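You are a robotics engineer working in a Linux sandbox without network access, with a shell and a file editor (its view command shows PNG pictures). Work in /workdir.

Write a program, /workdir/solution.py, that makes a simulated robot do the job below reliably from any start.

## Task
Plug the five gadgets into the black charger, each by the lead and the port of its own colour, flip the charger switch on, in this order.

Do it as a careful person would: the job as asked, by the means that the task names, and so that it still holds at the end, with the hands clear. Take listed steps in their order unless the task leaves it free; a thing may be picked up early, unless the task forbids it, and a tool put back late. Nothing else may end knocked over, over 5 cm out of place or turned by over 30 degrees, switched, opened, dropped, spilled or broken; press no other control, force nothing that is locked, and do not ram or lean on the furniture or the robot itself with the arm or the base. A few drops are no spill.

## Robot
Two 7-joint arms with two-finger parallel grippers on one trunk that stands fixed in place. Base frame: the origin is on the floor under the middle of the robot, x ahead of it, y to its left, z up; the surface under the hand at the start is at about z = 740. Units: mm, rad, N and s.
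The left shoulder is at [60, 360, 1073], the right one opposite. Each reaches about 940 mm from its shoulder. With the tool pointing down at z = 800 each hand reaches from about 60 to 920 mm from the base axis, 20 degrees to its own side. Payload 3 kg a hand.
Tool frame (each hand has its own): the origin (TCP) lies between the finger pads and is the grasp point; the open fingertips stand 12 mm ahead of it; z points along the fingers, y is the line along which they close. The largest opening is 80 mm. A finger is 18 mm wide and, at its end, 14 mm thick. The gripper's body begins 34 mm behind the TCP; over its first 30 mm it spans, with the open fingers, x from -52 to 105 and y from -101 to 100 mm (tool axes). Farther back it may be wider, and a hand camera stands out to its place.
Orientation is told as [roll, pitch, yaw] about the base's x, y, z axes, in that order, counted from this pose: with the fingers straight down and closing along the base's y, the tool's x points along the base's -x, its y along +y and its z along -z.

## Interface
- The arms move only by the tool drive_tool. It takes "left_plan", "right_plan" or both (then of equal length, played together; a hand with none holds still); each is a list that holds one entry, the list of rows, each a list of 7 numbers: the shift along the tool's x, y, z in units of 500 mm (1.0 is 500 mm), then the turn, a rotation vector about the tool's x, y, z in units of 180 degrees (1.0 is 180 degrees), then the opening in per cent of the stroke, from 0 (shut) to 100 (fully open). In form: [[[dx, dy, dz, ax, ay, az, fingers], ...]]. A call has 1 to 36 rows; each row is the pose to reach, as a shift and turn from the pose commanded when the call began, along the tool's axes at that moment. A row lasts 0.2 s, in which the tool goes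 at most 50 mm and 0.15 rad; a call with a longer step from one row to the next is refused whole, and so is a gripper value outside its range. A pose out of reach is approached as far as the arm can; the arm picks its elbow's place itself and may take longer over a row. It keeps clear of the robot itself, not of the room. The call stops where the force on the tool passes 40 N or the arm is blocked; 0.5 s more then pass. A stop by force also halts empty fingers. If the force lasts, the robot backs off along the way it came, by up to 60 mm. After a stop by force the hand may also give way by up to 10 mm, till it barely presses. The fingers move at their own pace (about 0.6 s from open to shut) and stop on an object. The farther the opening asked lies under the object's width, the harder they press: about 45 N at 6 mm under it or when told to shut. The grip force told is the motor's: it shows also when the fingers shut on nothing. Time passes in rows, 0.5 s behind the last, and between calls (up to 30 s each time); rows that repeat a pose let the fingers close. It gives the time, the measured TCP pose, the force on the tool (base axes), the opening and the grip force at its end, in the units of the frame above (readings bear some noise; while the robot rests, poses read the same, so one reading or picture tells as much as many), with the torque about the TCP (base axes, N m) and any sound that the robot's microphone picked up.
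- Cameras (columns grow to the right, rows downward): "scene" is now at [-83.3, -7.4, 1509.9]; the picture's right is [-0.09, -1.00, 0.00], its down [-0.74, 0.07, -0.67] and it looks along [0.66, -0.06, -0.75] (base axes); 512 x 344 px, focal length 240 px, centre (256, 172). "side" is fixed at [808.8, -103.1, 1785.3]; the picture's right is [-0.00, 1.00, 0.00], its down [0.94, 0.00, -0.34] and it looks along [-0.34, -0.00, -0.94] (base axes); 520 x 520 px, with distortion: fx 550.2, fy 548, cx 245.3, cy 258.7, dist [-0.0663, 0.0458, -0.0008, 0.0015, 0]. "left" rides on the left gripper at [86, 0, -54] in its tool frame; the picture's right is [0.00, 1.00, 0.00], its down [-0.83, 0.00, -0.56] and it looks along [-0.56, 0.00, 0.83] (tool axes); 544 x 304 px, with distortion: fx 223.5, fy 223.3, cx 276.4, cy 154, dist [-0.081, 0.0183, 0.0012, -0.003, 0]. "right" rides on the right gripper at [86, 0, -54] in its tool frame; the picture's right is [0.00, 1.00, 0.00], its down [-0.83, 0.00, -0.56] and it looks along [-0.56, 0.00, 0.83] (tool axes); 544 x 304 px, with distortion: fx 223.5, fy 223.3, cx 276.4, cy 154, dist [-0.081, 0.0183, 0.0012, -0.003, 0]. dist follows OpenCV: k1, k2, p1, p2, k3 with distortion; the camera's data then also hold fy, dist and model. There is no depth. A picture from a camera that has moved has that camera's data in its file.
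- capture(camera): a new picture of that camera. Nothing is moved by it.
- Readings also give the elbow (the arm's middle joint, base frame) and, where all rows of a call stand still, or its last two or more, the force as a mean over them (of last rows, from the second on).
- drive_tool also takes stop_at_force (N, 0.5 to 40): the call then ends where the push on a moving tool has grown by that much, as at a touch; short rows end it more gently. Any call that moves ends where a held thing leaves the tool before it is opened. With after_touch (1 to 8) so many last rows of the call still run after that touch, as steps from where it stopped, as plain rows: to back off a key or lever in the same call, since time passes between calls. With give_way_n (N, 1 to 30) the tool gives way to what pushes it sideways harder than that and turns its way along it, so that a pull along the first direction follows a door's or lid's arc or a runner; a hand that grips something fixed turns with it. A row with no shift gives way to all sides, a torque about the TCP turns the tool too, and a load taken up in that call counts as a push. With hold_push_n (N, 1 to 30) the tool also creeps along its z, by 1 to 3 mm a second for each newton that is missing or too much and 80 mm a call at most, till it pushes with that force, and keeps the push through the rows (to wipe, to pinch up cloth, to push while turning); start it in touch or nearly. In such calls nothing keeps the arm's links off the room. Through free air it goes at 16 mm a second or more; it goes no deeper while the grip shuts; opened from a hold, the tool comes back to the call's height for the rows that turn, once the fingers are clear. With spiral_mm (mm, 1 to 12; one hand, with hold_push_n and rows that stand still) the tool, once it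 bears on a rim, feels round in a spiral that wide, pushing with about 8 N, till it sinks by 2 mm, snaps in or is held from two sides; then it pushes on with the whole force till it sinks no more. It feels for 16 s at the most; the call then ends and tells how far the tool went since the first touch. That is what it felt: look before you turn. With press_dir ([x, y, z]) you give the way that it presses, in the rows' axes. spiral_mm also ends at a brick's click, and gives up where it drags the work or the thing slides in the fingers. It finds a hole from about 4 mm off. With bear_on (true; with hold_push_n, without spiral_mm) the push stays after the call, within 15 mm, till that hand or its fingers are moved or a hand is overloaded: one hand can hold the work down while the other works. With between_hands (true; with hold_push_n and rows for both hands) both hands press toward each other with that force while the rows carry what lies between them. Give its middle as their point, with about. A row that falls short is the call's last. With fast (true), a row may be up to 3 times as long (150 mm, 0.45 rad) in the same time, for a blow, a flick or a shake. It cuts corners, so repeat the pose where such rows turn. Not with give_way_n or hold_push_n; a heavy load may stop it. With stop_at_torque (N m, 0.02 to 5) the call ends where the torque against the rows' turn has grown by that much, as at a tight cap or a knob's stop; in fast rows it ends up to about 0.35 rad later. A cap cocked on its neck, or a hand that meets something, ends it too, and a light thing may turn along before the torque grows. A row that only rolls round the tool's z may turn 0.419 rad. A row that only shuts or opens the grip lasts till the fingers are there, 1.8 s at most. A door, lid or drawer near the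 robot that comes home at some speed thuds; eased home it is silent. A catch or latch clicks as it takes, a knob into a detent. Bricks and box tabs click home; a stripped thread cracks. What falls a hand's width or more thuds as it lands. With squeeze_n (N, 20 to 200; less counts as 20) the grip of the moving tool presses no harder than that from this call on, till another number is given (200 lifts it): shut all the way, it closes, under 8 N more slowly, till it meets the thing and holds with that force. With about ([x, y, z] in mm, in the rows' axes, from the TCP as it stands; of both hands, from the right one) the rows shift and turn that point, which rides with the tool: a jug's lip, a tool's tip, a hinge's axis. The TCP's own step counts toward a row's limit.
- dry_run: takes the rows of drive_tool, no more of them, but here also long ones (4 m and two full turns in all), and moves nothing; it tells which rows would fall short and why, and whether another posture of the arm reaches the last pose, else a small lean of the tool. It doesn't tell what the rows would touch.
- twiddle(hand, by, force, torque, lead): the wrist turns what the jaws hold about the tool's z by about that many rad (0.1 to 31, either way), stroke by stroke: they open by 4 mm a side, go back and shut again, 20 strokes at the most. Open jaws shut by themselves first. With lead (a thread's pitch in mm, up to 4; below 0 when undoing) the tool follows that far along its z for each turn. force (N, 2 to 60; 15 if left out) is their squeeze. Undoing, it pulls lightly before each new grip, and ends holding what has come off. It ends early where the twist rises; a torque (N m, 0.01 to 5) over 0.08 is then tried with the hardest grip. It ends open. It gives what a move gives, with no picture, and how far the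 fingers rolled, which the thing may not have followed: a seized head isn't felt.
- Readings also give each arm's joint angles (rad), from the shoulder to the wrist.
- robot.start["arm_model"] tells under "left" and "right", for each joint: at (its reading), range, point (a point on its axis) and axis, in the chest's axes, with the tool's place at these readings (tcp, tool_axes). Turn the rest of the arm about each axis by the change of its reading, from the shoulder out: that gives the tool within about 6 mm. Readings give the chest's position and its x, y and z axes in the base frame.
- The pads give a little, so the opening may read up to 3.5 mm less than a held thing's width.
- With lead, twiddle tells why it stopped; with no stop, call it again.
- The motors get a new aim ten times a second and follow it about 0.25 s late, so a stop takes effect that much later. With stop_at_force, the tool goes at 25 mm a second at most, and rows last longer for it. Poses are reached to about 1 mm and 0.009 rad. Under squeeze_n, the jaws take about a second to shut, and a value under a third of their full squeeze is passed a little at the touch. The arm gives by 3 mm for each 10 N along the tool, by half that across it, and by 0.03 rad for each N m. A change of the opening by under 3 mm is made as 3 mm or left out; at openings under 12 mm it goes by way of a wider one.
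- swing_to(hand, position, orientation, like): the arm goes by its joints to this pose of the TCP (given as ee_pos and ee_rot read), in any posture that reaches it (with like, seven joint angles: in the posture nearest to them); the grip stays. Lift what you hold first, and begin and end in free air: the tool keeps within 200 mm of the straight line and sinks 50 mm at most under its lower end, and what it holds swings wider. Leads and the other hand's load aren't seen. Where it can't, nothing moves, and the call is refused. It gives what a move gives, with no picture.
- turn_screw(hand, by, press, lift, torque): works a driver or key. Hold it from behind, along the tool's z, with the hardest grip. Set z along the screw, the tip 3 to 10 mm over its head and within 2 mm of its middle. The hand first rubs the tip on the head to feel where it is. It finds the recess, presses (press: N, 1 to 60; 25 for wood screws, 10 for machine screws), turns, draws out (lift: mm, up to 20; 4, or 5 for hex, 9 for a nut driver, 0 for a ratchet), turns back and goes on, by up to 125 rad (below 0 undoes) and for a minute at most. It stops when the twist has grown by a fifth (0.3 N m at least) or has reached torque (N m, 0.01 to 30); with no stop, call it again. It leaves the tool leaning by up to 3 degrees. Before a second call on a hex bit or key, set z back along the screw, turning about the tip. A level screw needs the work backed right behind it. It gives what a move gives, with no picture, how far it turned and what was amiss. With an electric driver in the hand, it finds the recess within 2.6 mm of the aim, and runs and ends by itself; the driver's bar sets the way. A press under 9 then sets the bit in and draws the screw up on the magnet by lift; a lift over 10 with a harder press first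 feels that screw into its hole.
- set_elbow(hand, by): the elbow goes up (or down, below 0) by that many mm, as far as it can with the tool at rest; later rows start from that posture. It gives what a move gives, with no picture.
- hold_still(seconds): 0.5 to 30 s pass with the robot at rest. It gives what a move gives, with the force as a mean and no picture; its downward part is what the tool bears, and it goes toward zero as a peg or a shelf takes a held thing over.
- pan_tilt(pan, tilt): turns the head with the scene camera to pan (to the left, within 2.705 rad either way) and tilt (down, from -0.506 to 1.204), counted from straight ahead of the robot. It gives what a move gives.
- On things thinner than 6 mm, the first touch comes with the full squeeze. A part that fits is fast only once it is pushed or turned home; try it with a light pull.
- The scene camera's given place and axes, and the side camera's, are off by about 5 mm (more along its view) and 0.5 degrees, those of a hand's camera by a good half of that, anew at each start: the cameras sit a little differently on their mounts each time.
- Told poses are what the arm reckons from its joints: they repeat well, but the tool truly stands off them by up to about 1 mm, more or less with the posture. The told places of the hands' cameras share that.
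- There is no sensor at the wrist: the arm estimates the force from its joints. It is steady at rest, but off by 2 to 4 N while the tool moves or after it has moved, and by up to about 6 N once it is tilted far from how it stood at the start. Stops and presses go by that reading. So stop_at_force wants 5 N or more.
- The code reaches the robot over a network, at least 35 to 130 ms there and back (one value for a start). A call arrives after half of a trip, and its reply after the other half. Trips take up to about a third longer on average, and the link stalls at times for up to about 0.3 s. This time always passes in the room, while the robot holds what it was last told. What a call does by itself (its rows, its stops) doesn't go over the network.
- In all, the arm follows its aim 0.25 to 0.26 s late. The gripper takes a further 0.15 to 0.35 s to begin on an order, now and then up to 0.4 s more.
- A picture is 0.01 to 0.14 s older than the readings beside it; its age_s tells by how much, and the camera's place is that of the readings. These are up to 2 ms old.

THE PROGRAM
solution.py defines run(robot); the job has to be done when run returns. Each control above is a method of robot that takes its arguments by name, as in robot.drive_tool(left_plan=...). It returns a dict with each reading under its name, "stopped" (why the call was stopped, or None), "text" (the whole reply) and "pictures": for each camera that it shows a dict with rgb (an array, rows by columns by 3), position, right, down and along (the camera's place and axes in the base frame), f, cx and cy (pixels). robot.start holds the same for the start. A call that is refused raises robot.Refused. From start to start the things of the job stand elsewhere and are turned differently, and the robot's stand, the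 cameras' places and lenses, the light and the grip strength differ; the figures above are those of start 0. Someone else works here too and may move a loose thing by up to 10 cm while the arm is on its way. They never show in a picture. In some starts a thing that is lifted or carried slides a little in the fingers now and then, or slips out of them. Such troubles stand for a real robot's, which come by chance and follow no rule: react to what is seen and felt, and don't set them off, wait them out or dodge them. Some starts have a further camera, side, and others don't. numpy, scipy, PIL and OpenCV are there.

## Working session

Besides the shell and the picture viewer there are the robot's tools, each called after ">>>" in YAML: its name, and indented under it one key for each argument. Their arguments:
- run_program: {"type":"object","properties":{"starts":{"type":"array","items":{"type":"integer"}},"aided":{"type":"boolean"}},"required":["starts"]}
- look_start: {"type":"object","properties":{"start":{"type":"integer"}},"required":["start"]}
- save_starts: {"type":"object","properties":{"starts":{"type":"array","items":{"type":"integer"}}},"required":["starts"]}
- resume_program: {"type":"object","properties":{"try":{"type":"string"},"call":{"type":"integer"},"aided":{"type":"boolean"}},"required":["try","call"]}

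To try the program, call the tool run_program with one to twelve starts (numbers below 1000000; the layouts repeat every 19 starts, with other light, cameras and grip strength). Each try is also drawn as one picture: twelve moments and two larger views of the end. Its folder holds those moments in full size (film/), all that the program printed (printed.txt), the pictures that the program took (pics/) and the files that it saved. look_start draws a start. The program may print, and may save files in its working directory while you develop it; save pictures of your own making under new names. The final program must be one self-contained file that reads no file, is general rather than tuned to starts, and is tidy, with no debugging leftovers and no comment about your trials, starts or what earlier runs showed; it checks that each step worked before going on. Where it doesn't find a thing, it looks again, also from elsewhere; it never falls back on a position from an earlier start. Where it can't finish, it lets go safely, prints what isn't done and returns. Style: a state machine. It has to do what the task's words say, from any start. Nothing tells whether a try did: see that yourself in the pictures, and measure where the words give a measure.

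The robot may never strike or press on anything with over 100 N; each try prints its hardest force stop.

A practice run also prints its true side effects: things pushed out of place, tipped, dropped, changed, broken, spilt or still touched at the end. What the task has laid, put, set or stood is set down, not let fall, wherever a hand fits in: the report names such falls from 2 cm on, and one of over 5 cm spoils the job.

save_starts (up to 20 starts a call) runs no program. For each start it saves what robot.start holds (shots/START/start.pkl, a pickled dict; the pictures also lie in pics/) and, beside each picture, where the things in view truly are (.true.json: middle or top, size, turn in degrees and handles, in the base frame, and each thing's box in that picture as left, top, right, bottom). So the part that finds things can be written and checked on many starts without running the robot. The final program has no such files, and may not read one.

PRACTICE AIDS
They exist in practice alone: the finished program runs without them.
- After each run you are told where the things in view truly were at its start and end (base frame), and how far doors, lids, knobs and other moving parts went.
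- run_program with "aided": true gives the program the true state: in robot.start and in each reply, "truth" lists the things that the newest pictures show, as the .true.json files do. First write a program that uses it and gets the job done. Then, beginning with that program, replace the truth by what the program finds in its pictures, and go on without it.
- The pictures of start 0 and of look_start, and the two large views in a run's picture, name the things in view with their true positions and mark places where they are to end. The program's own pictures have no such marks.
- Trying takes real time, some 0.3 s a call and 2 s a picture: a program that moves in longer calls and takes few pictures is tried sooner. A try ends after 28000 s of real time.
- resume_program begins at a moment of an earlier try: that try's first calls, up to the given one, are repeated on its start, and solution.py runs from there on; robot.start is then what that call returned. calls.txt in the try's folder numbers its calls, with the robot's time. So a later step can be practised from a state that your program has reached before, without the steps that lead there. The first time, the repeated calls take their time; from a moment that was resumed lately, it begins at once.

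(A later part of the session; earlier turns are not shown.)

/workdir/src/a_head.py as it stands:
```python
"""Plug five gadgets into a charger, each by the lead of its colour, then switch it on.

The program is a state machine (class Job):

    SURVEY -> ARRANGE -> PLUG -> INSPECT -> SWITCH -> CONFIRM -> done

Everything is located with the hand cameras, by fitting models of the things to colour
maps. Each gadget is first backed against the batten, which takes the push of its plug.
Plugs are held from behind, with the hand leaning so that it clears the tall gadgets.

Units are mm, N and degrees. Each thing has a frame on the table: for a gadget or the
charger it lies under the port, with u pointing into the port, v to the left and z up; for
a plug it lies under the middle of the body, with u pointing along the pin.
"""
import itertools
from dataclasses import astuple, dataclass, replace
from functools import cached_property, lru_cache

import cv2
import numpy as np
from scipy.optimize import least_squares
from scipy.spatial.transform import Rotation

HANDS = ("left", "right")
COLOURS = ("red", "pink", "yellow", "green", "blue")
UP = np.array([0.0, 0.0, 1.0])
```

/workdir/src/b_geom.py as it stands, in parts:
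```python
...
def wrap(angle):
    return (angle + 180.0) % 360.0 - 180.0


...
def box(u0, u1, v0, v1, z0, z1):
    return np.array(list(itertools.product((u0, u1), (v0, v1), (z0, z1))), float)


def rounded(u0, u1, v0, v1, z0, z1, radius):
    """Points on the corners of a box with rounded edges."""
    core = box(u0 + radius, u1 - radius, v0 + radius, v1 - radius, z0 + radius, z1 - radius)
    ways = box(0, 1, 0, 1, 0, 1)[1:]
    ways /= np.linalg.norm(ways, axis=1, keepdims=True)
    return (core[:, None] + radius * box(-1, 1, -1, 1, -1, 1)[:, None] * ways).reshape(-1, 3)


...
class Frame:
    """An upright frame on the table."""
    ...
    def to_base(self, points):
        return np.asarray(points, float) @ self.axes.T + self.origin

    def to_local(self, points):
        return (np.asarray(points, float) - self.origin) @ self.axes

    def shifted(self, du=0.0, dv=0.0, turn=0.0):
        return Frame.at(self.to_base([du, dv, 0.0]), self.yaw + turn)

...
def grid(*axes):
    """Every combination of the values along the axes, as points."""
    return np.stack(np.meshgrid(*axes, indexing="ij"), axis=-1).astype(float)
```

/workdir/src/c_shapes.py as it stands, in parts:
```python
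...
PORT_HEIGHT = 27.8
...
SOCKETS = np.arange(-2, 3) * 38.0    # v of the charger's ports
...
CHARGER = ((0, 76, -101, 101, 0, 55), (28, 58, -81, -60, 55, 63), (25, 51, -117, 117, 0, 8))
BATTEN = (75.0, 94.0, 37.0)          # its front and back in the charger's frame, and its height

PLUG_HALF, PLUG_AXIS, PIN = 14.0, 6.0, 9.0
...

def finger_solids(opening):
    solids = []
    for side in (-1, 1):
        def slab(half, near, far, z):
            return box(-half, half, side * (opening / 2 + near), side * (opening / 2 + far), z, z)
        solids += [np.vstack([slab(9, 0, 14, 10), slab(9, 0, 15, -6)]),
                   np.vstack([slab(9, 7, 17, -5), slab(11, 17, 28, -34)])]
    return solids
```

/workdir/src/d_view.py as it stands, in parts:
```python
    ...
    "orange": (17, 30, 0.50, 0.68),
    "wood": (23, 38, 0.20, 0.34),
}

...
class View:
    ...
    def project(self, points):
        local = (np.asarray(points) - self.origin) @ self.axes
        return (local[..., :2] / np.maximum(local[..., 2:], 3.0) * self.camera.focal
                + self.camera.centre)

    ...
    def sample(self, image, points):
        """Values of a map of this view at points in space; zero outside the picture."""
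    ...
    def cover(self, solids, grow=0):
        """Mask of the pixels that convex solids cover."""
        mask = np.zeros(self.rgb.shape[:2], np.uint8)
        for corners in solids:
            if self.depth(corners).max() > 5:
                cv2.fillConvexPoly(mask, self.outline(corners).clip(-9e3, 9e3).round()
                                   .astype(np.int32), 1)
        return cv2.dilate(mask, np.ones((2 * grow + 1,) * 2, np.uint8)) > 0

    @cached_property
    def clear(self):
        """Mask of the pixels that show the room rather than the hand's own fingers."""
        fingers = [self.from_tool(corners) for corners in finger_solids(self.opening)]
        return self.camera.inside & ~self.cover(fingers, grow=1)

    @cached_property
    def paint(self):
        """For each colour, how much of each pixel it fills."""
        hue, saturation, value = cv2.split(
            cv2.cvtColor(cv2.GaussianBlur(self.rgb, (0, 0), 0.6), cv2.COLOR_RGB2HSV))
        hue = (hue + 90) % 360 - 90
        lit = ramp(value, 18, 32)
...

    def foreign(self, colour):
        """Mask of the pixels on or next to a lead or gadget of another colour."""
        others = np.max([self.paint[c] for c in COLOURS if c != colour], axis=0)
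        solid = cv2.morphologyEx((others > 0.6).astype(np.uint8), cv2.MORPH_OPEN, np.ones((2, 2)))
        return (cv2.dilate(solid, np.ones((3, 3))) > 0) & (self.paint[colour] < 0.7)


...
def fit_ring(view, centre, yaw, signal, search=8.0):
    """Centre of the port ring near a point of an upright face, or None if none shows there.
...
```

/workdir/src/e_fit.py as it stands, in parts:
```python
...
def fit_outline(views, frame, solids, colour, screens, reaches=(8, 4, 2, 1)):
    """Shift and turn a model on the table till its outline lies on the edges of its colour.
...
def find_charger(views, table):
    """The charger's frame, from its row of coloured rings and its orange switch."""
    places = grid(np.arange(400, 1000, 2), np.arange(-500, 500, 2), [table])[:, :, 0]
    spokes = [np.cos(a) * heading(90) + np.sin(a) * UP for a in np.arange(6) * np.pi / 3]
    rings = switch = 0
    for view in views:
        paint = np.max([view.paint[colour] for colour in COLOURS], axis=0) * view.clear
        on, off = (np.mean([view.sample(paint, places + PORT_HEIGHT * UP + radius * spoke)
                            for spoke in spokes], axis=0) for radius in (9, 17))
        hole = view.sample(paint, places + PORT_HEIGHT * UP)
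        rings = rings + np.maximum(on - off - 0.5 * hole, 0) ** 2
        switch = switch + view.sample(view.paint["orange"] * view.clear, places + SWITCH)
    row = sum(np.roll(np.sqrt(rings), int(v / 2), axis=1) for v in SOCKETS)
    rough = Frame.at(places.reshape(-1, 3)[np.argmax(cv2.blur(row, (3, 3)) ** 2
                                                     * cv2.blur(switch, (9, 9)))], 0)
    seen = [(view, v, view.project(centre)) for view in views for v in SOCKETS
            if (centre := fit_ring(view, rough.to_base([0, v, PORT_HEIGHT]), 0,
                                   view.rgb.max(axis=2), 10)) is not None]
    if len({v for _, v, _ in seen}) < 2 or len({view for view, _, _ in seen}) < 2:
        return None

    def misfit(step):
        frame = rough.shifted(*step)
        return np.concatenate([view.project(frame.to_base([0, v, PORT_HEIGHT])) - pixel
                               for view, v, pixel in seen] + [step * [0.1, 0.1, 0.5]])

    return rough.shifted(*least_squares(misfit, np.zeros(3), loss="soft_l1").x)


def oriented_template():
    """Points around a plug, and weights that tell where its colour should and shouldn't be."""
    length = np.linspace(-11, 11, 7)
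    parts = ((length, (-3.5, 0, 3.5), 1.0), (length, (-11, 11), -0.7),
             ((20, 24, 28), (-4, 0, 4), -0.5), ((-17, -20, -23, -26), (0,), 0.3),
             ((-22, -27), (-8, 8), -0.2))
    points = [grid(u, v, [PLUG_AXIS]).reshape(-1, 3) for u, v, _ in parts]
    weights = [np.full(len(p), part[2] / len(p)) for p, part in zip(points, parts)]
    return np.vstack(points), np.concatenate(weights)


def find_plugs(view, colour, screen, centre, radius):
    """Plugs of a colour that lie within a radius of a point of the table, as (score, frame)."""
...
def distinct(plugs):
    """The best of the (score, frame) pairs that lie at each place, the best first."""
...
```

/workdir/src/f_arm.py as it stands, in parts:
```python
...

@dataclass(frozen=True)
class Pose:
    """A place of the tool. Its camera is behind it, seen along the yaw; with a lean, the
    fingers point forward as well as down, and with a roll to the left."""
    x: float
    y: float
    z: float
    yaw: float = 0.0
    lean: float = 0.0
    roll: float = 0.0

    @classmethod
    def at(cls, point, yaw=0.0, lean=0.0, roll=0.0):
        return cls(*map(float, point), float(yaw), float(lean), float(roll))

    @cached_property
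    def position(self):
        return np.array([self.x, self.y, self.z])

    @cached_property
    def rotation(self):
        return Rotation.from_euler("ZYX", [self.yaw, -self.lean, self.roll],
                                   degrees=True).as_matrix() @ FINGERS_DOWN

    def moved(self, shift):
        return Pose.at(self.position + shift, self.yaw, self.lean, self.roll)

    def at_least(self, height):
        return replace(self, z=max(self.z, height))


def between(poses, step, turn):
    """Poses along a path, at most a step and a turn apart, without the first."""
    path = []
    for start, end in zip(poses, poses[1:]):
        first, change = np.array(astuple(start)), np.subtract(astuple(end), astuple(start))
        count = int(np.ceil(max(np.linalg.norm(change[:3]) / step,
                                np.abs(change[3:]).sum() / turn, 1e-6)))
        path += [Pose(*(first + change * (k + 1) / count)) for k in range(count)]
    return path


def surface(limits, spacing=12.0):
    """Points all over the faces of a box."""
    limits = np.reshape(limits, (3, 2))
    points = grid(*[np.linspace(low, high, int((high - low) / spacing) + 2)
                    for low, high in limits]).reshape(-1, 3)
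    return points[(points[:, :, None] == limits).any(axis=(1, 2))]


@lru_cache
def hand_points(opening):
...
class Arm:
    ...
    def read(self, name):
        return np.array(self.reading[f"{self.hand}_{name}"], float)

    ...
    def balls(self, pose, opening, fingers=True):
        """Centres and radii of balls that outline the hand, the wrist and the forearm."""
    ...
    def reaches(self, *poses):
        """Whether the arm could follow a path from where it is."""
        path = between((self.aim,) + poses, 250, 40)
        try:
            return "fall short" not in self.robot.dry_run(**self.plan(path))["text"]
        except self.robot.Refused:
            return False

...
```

View /workdir/v/a.png

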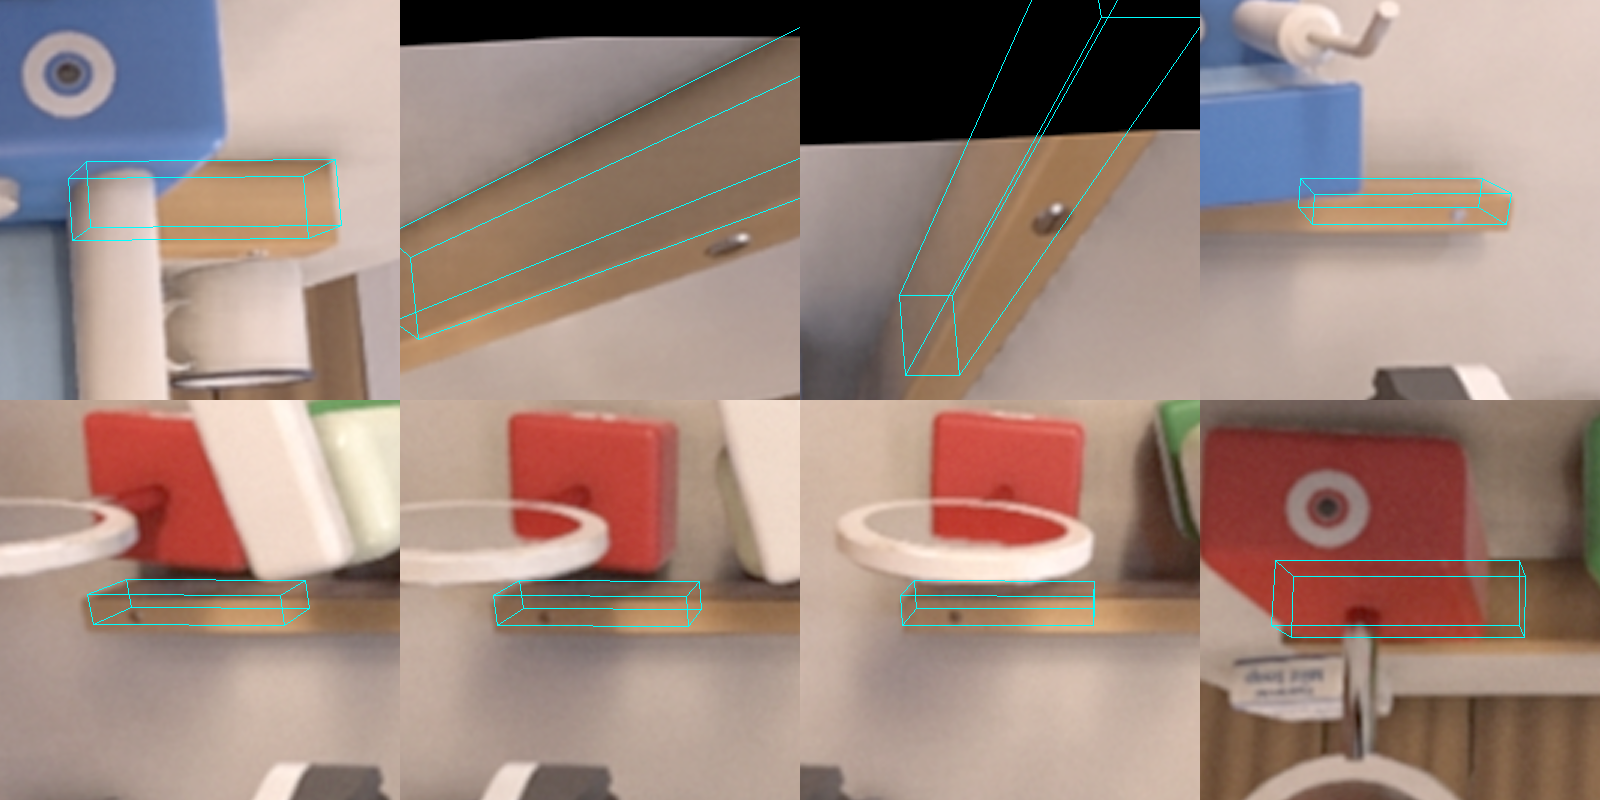

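```bash
cd /workdir && python3 - <<'E'
s=open('src/c_shapes.py').read()
s=s.replace('''BATTEN = (75.0, 94.0, 37.0)          # its front and back in the charger's frame, and its height''','''BATTEN = (87, 106, -468, 468, 0, 42)  # in the charger's frame''')
a=s.index('@dataclass(frozen=True)\nclass Gadget'); b=s.index('def finger_solids')
s=s[:a]+'''@dataclass(frozen=True)
class Gadget:
    """A gadget: its coloured base, the boxes (u, v and z limits) of what stands on it, how
    it is held from above, and how far from its port on the charger its lead reaches."""
    depth: float
    width: float
    height: float
    upper: tuple
    hold: tuple                      # the point between the pads
    hold_width: float
    hold_yaws: tuple                 # 0: the pads take its sides, 90: its front and back
    lead: float

    @cached_property
    def base(self):
        return rounded(*self.boxes[0], 6.3)

    @cached_property
    def boxes(self):
        return ((0, self.depth, -self.width / 2, self.width / 2, 0, self.height),) + self.upper

    @cached_property
    def points(self):
        return np.vstack([surface(limits) for limits in self.boxes])


GADGETS = {
    "blue": Gadget(88, 83, 50, ((40, 86, -40, 40, 50, 144), (10, 34, 4, 28, 50, 150),
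                                (-6, 26, 12, 20, 150, 212), (12, 34, -30, -8, 50, 57)),
                   (63, -14, 128), 46, (90,), 400),
    "pink": Gadget(77, 72, 49, ((23, 63, -19, 19, 49, 168), (7, 42, -20, 20, 128, 170)),
                   (38, 0, 149), 40, (0,), 310),
    "yellow": Gadget(70.5, 84, 128, ((-4, 0, -34, 34, 50, 66),), (35.3, 0, 111), 70.5, (90,), 340),
    "green": Gadget(75, 70, 49, ((8, 68, -27, 27, 49, 150), (-18, 68, -17, 17, 148, 169)),
                    (37, 0, 160), 34, (0,), 380),
    "red": Gadget(78, 78, 45, ((33, 47, -7, 7, 45, 100), (33, 47, -49, 49, 122, 174),
                               (33, 47, -42, 42, 106, 190), (33, 47, -26, 26, 99, 197)),
                  (40, 0, 183), 12, (90, 55, 125, 40, 140), 460),
}


'''+s[b:]
open('src/c_shapes.py','w').write(s)
s=open('src/f_arm.py').read()
a=s.index('def surface'); b=s.index('@lru_cache')
open('src/b_geom.py','a').write('\n\n'+s[a:b].rstrip()+'\n')
open('src/f_arm.py','w').write(s[:a]+s[b:])

s=open('src/e_fit.py').read()
a=s.index('    seen = [(view, v, view.project(centre))'); b=s.index('def oriented_template')
s=s[:a]+'''    frame = fit_rings(views, rough, SOCKETS, True, spread=(10, 10, 0.1, 2))
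    return frame and replace(frame, z=table)


def fit_rings(views, frame, places, bright, spread):
    """Move a frame (within a spread of u, v, z and yaw) so that the rings at these places of
    its face lie where they are seen. None unless they show in two views."""
    seen = []
    for view, v in itertools.product(views, places):
        signal = view.rgb.max(axis=2) if bright else view.rgb.min(axis=2)
        centre = fit_ring(view, frame.to_base([0, v, PORT_HEIGHT]), frame.yaw, signal, 9)
        if centre is not None:
            seen.append((view, v, view.project(centre)))
    if len({view for view, _, _ in seen}) < 2:
        return None

    def moved(step):
        return Frame.at(frame.to_base(step[:3]), frame.yaw + step[3])

    def misfit(step):
        return np.concatenate([view.project(moved(step).to_base([0, v, PORT_HEIGHT])) - pixel
                               for view, v, pixel in seen] + [0.4 * step / spread])

    return moved(least_squares(misfit, np.zeros(4), loss="soft_l1", f_scale=0.5).x)


'''+s[b:]
open('src/e_fit.py','w').write(s)
E
cat > src/g_room.py <<'E'


# --------------------------------------------------------------------------- the room

@dataclass(frozen=True)
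class Port:
    colour: str
    on_charger: bool

    def __str__(self):
        return f"the {self.colour} " + ("port of the charger" if self.on_charger else "gadget")


PORTS = [Port(colour, on_charger) for colour in COLOURS for on_charger in (True, False)]


class Room:
    """What is known of the things on the table, and the space that they take."""

    def __init__(self):
        self.table = 740.0
        self.charger = None
        self.gadgets = {}
        self.ring_colours = np.zeros((len(COLOURS), len(SOCKETS)))
        self.loose = {colour: [] for colour in COLOURS}
        self.plugged = set()
        self.overviews = []

    def things(self):
        things = {colour: (frame, GADGETS[colour].boxes) for colour, frame in self.gadgets.items()}
        if self.charger:
            things.update(charger=(self.charger, CHARGER), batten=(self.charger, (BATTEN,)))
        return things

    def socket(self, colour):
        """The v of the charger's port with this colour's ring."""
        _, order = linear_sum_assignment(self.ring_colours, maximize=True)
        return SOCKETS[order[COLOURS.index(colour)]]

    def frame(self, port):
        if port.on_charger:
            return self.charger.shifted(dv=self.socket(port.colour))
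        return self.gadgets[port.colour]

    def seat(self, port):
        """The frame of a plug that is home in a port."""
        frame = self.frame(port)
        return Frame.at(frame.to_base([-PLUG_HALF, 0, PORT_HEIGHT - PLUG_AXIS]), frame.yaw)

    def slot(self, colour, v, gap=0.0):
        """The frame of a gadget that stands with its back to the batten."""
        return self.charger.shifted(BATTEN[0] - GADGETS[colour].depth - gap, v)

    def stance(self, colour):
        """A gadget's gap to the batten, the v of its back, and its turn."""
        frame = self.gadgets[colour]
        u, v, _ = self.charger.to_local(frame.to_base([GADGETS[colour].depth, 0, 0]))
        return BATTEN[0] - u, v, wrap(frame.yaw - self.charger.yaw)

    def is_backed(self, colour, slack=1.0):
        gap, v, turn = self.stance(colour)
        return (-8 < gap < 3 * slack and abs(turn) < 1.6 * slack and abs(v) < BATTEN[3] - 15
                and abs(v - self.socket(colour)) < GADGETS[colour].lead + 20)

    def clearance(self, points, radii=0.0, without=()):
        """How far balls stay from the nearest thing; below zero if they are in it."""
        radii = np.broadcast_to(radii, len(points))
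        low = points[:, 2] - radii < self.table + 250
        points, radii, least = points[low], radii[low], 30.0
        for name, (frame, boxes) in self.things().items():
            if name in without:
                continue
            local, limits = frame.to_local(points), np.reshape(boxes, (-1, 3, 2))
            near = (np.maximum(limits[..., 0].min(axis=0) - local, local - limits[..., 1].max(axis=0))
                    .max(axis=1) - radii < least)
            if near.any():
                out = np.maximum(limits[:, None, :, 0] - local[near],
                                 local[near] - limits[:, None, :, 1])
                distance = np.linalg.norm(out.clip(0), axis=2) + out.max(axis=2).clip(None, 0)
                least = min(least, float((distance - radii[near]).min()))
        return least

    def hand_clearance(self, arm, poses, opening, without=(), fingers=True):
        path = poses[:1] + between(poses, 20, 10)
        points, radii = map(np.concatenate, zip(*[arm.balls(pose, opening, fingers)
                                                  for pose in path]))
        return self.clearance(points, radii, without)

    def gadget_clearance(self, colour, frames, without=()):
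        path = between([Pose.at(frame.origin, frame.yaw) for frame in frames], 8, 5)
        points = [Frame.at(pose.position, pose.yaw).to_base(GADGETS[colour].points)
                  for pose in path]
        return self.clearance(np.vstack(points), without=(colour, *without))

    def screen(self, view, point=None, without=()):
        """Mask of what the fingers and the things cover; with a point, only of those things
        that may stand in front of it."""
        solids = []
        for name, (frame, boxes) in self.things().items():
            for limits in boxes[name in without:]:
                if point is not None and name not in without:
                    ends = frame.to_local([view.origin, point])[:, :2]
                    if ((ends < limits[0:4:2]).all(axis=0) | (ends > limits[1:4:2]).all(axis=0)).any():
                        continue
                if limits[1] > 0 or point is None:
                    solids.append(frame.to_base(box(*limits)))
        return view.cover(solids, grow=1) | ~view.clear

    def fit_gadget(self, views, colour, frame, reaches=(10, 5, 2, 1)):
        """Fit a gadget from a guess. Keeps the fit, and returns the share that is confirmed."""
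        self.gadgets[colour] = frame
        middle = frame.to_base([GADGETS[colour].depth / 2, 0, 0])
        screens = [self.screen(view, middle, (colour,)) for view in views]
        self.gadgets[colour], confirmed = fit_outline(views, frame, [GADGETS[colour].base], colour,
                                                      screens, reaches)
        return confirmed

    def find_gadgets(self, views):
        """Find all gadgets anew. Returns the colours of those that aren't found."""
        places = grid(np.arange(350, 1080, 6), np.arange(-700, 700, 6), [self.table])[:, :, 0]
        for colour in COLOURS:
            votes, looks = 0, 1
            for view, height in itertools.product(views, (12, 40)):
                paint = cv2.morphologyEx(view.paint[colour], cv2.MORPH_OPEN, np.ones((4, 4)))
                votes = votes + view.sample(paint * view.clear, places + height * UP)
                looks = looks + view.sample(view.clear, places + height * UP)
            middle = places.reshape(-1, 3)[np.argmax(cv2.blur(votes / looks, (9, 9)))]
            self.gadgets[colour] = Frame.at(middle, 0).shifted(-GADGETS[colour].depth / 2)
        missing = []
        for colour in COLOURS:
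            half, fits = GADGETS[colour].depth / 2, []
            for guess in [self.gadgets[colour].shifted(half, 0, turn).shifted(-half)
                          for turn in (-28, 0, 28)]:
                self.fit_gadget(views, colour, guess, (14, 8, 4))
                fits.append((self.fit_gadget(views, colour, self.gadgets[colour], (3, 1.5)),
                             self.gadgets[colour]))
            confirmed, self.gadgets[colour] = max(fits, key=lambda fit: fit[0])
            if confirmed < 0.35:
                missing.append(colour)
        return missing

    def read_rings(self, view):
        """Add what a view shows of the colours of the charger's rings."""
        angles = np.linspace(0, 2 * np.pi, 12, endpoint=False)
        ring = np.column_stack([0 * angles, 9 * np.cos(angles), 9 * np.sin(angles) + PORT_HEIGHT])
        points = self.charger.to_base(ring + np.outer(SOCKETS, [0, 1, 0])[:, None])
        if self.charger.to_local(view.origin)[0] < -80:
            shown = ~self.screen(view, self.charger.origin, ("charger",))
            self.ring_colours += [view.sample(view.paint[colour] * shown, points).mean(axis=1)
                                  for colour in COLOURS]

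    def plugs_in(self, view, colour, centre, radius):
        """The plugs that lie on the table near a point, as (score, frame)."""
        seated = [self.seat(port).to_base(box(-30, 14, -10, 10, -3, 15)) for port in self.plugged]
        screen = self.screen(view) | view.cover(seated)
        return [(score, frame) for score, frame in find_plugs(view, colour, screen, centre, radius)
                if score > 0.55]

    def wanted(self, colour):
        """How many plugs of a colour are still to go in."""
        return 2 - sum(port.colour == colour for port in self.plugged)

    def find_loose(self, views, colour):
        middle = np.array([550, 0, self.table])
        plugs = distinct([plug for view in views for plug in self.plugs_in(view, colour, middle, 650)])
        self.loose[colour] = [frame for _, frame in plugs[:self.wanted(colour)]]

    def cords(self, points):
        """How much of any lead lay at these points when they were last seen from above."""
        amount = np.full(np.shape(points)[:-1], 0.15)
        for view in self.overviews[-8:]:
            sight = points - view.origin
            seen = ((view.sample(view.clear, points) > 0.9)
                    & (np.linalg.norm(sight[..., :2], axis=-1) < -1.3 * sight[..., 2]))
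            amount[seen] = view.sample(view.any_paint, points)[seen]
        return amount
E
python3 - <<'E'
s=open('/workdir/src/d_view.py').read()
s=s.replace('''    def foreign(self, colour):''','''    @cached_property
    def any_paint(self):
        return np.max([self.paint[colour] for colour in COLOURS], axis=0)

    def foreign(self, colour):''').replace('''    "wood": (23, 38, 0.20, 0.34),\n''','')
open('/workdir/src/d_view.py','w').write(s)
s=open('/workdir/src/e_fit.py').read()
s=s.replace("np.max([view.paint[colour] for colour in COLOURS], axis=0) * view.clear","view.any_paint * view.clear")
open('/workdir/src/e_fit.py','w').write(s)
s=open('/workdir/src/a_head.py').read()
s=s.replace("import least_squares","import least_squares, linear_sum_assignment")
open('/workdir/src/a_head.py','w').write(s)
E
```

```text
(no output)
```

```bash
cd /workdir; ls; ls src; cat build.sh; cat src/a_head.py src/b_geom.py src/c_shapes.py
```

```text
build.sh
cam.py
col.py
core.py
d1.py
dev.py
hook.py
lib0.py
m1.py
m2.py
mont.py
pics
runs
shots
show.py
solution.py
src
start0
t1.py
t2.py
t3.py
t4.py
t5.py
t6.py
t7.py
t8.py
t9.py
v
x5.pkl
a_head.py
b_geom.py
c_shapes.py
d_view.py
e_fit.py
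f_arm.py
g_room.py
#!/bin/bash
# build.sh [dev]: concatenate the parts
cd /workdir; cat src/[a-y]_*.py > core.py
if [ "$1" = final ]; then cp core.py solution.py; elif [ -n "$1" ]; then cat core.py $1 > solution.py; fi
"""Plug five gadgets into a charger, each by the lead of its colour, then switch it on.

The program is a state machine (class Job):

    SURVEY -> ARRANGE -> PLUG -> INSPECT -> SWITCH -> CONFIRM -> done

Everything is located with the hand cameras, by fitting models of the things to colour
maps. Each gadget is first backed against the batten, which takes the push of its plug.
Plugs are held from behind, with the hand leaning so that it clears the tall gadgets.

Units are mm, N and degrees. Each thing has a frame on the table: for a gadget or the
charger it lies under the port, with u pointing into the port, v to the left and z up; for
a plug it lies under the middle of the body, with u pointing along the pin.
"""
import itertools
from dataclasses import astuple, dataclass, replace
from functools import cached_property, lru_cache

import cv2
import numpy as np
from scipy.optimize import least_squares, linear_sum_assignment
from scipy.spatial.transform import Rotation

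HANDS = ("left", "right")
COLOURS = ("red", "pink", "yellow", "green", "blue")
UP = np.array([0.0, 0.0, 1.0])


# --------------------------------------------------------------------------- geometry

def heading(yaw):
    return np.array([np.cos(np.radians(yaw)), np.sin(np.radians(yaw)), 0.0])


def wrap(angle):
    return (angle + 180.0) % 360.0 - 180.0


def ramp(x, zero, one):
    return np.clip((x - zero) / (one - zero), 0.0, 1.0)


def box(u0, u1, v0, v1, z0, z1):
    return np.array(list(itertools.product((u0, u1), (v0, v1), (z0, z1))), float)


def rounded(u0, u1, v0, v1, z0, z1, radius):
    """Points on the corners of a box with rounded edges."""
    core = box(u0 + radius, u1 - radius, v0 + radius, v1 - radius, z0 + radius, z1 - radius)
    ways = box(0, 1, 0, 1, 0, 1)[1:]
    ways /= np.linalg.norm(ways, axis=1, keepdims=True)
    return (core[:, None] + radius * box(-1, 1, -1, 1, -1, 1)[:, None] * ways).reshape(-1, 3)


@dataclass(frozen=True)
class Frame:
    """An upright frame on the table."""
    x: float
    y: float
    z: float
    yaw: float

    @classmethod
    def at(cls, point, yaw):
        return cls(*map(float, point), float(yaw))

    @cached_property
    def origin(self):
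        return np.array([self.x, self.y, self.z])

    @cached_property
    def axes(self):
        return np.column_stack([heading(self.yaw), heading(self.yaw + 90), UP])

    def to_base(self, points):
        return np.asarray(points, float) @ self.axes.T + self.origin

    def to_local(self, points):
        return (np.asarray(points, float) - self.origin) @ self.axes

    def shifted(self, du=0.0, dv=0.0, turn=0.0):
        return Frame.at(self.to_base([du, dv, 0.0]), self.yaw + turn)

    def distance(self, other):
        return float(np.hypot(self.x - other.x, self.y - other.y))



def grid(*axes):
    """Every combination of the values along the axes, as points."""
    return np.stack(np.meshgrid(*axes, indexing="ij"), axis=-1).astype(float)


def surface(limits, spacing=12.0):
    """Points all over the faces of a box."""
    limits = np.reshape(limits, (3, 2))
    points = grid(*[np.linspace(low, high, int((high - low) / spacing) + 2)
                    for low, high in limits]).reshape(-1, 3)
    return points[(points[:, :, None] == limits).any(axis=(1, 2))]


# --------------------------------------------------------------------------- shapes

PORT_HEIGHT = 27.8
RING = (6.1, 12.0)                   # inner and outer radius of a port's ring
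PAD = (9.5, -5.5, 9.4, 8.75)         # a pad's front, rear, depth and half width

SOCKETS = np.arange(-2, 3) * 38.0    # v of the charger's ports
SWITCH = np.array([43.4, -70.3, 60.0])
CHARGER = ((0, 76, -101, 101, 0, 55), (28, 58, -81, -60, 55, 63), (25, 51, -117, 117, 0, 8))
BATTEN = (87, 106, -468, 468, 0, 42)  # in the charger's frame

PLUG_HALF, PLUG_AXIS, PIN = 14.0, 6.0, 9.0
PLUG_BODY = rounded(-PLUG_HALF, PLUG_HALF, -6, 6, 0, 12, 2.0)
PLUG_TAIL = np.vstack([box(-14, -14, -3.5, 3.5, 2.5, 9.5), box(-25, -25, -2.5, 2.5, 3.5, 8.5)])


@dataclass(frozen=True)
class Gadget:
    """A gadget: its coloured base, the boxes (u, v and z limits) of what stands on it, how
    it is held from above, and how far from its port on the charger its lead reaches."""
    depth: float
    width: float
    height: float
    upper: tuple
    hold: tuple                      # the point between the pads
    hold_width: float
    hold_yaws: tuple                 # 0: the pads take its sides, 90: its front and back
    lead: float

    @cached_property
    def base(self):
        return rounded(*self.boxes[0], 6.3)

    @cached_property
    def boxes(self):
        return ((0, self.depth, -self.width / 2, self.width / 2, 0, self.height),) + self.upper

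    @cached_property
    def points(self):
        return np.vstack([surface(limits) for limits in self.boxes])


GADGETS = {
    "blue": Gadget(88, 83, 50, ((40, 86, -40, 40, 50, 144), (10, 34, 4, 28, 50, 150),
                                (-6, 26, 12, 20, 150, 212), (12, 34, -30, -8, 50, 57)),
                   (63, -14, 128), 46, (90,), 400),
    "pink": Gadget(77, 72, 49, ((23, 63, -19, 19, 49, 168), (7, 42, -20, 20, 128, 170)),
                   (38, 0, 149), 40, (0,), 310),
    "yellow": Gadget(70.5, 84, 128, ((-4, 0, -34, 34, 50, 66),), (35.3, 0, 111), 70.5, (90,), 340),
    "green": Gadget(75, 70, 49, ((8, 68, -27, 27, 49, 150), (-18, 68, -17, 17, 148, 169)),
                    (37, 0, 160), 34, (0,), 380),
    "red": Gadget(78, 78, 45, ((33, 47, -7, 7, 45, 100), (33, 47, -49, 49, 122, 174),
                               (33, 47, -42, 42, 106, 190), (33, 47, -26, 26, 99, 197)),
                  (40, 0, 183), 12, (90, 55, 125, 40, 140), 460),
}


def finger_solids(opening):
    solids = []
    for side in (-1, 1):
        def slab(half, near, far, z):
            return box(-half, half, side * (opening / 2 + near), side * (opening / 2 + far), z, z)
        solids += [np.vstack([slab(9, 0, 14, 10), slab(9, 0, 15, -6)]),
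                   np.vstack([slab(9, 7, 17, -5), slab(11, 17, 28, -34)])]
    return solids
```

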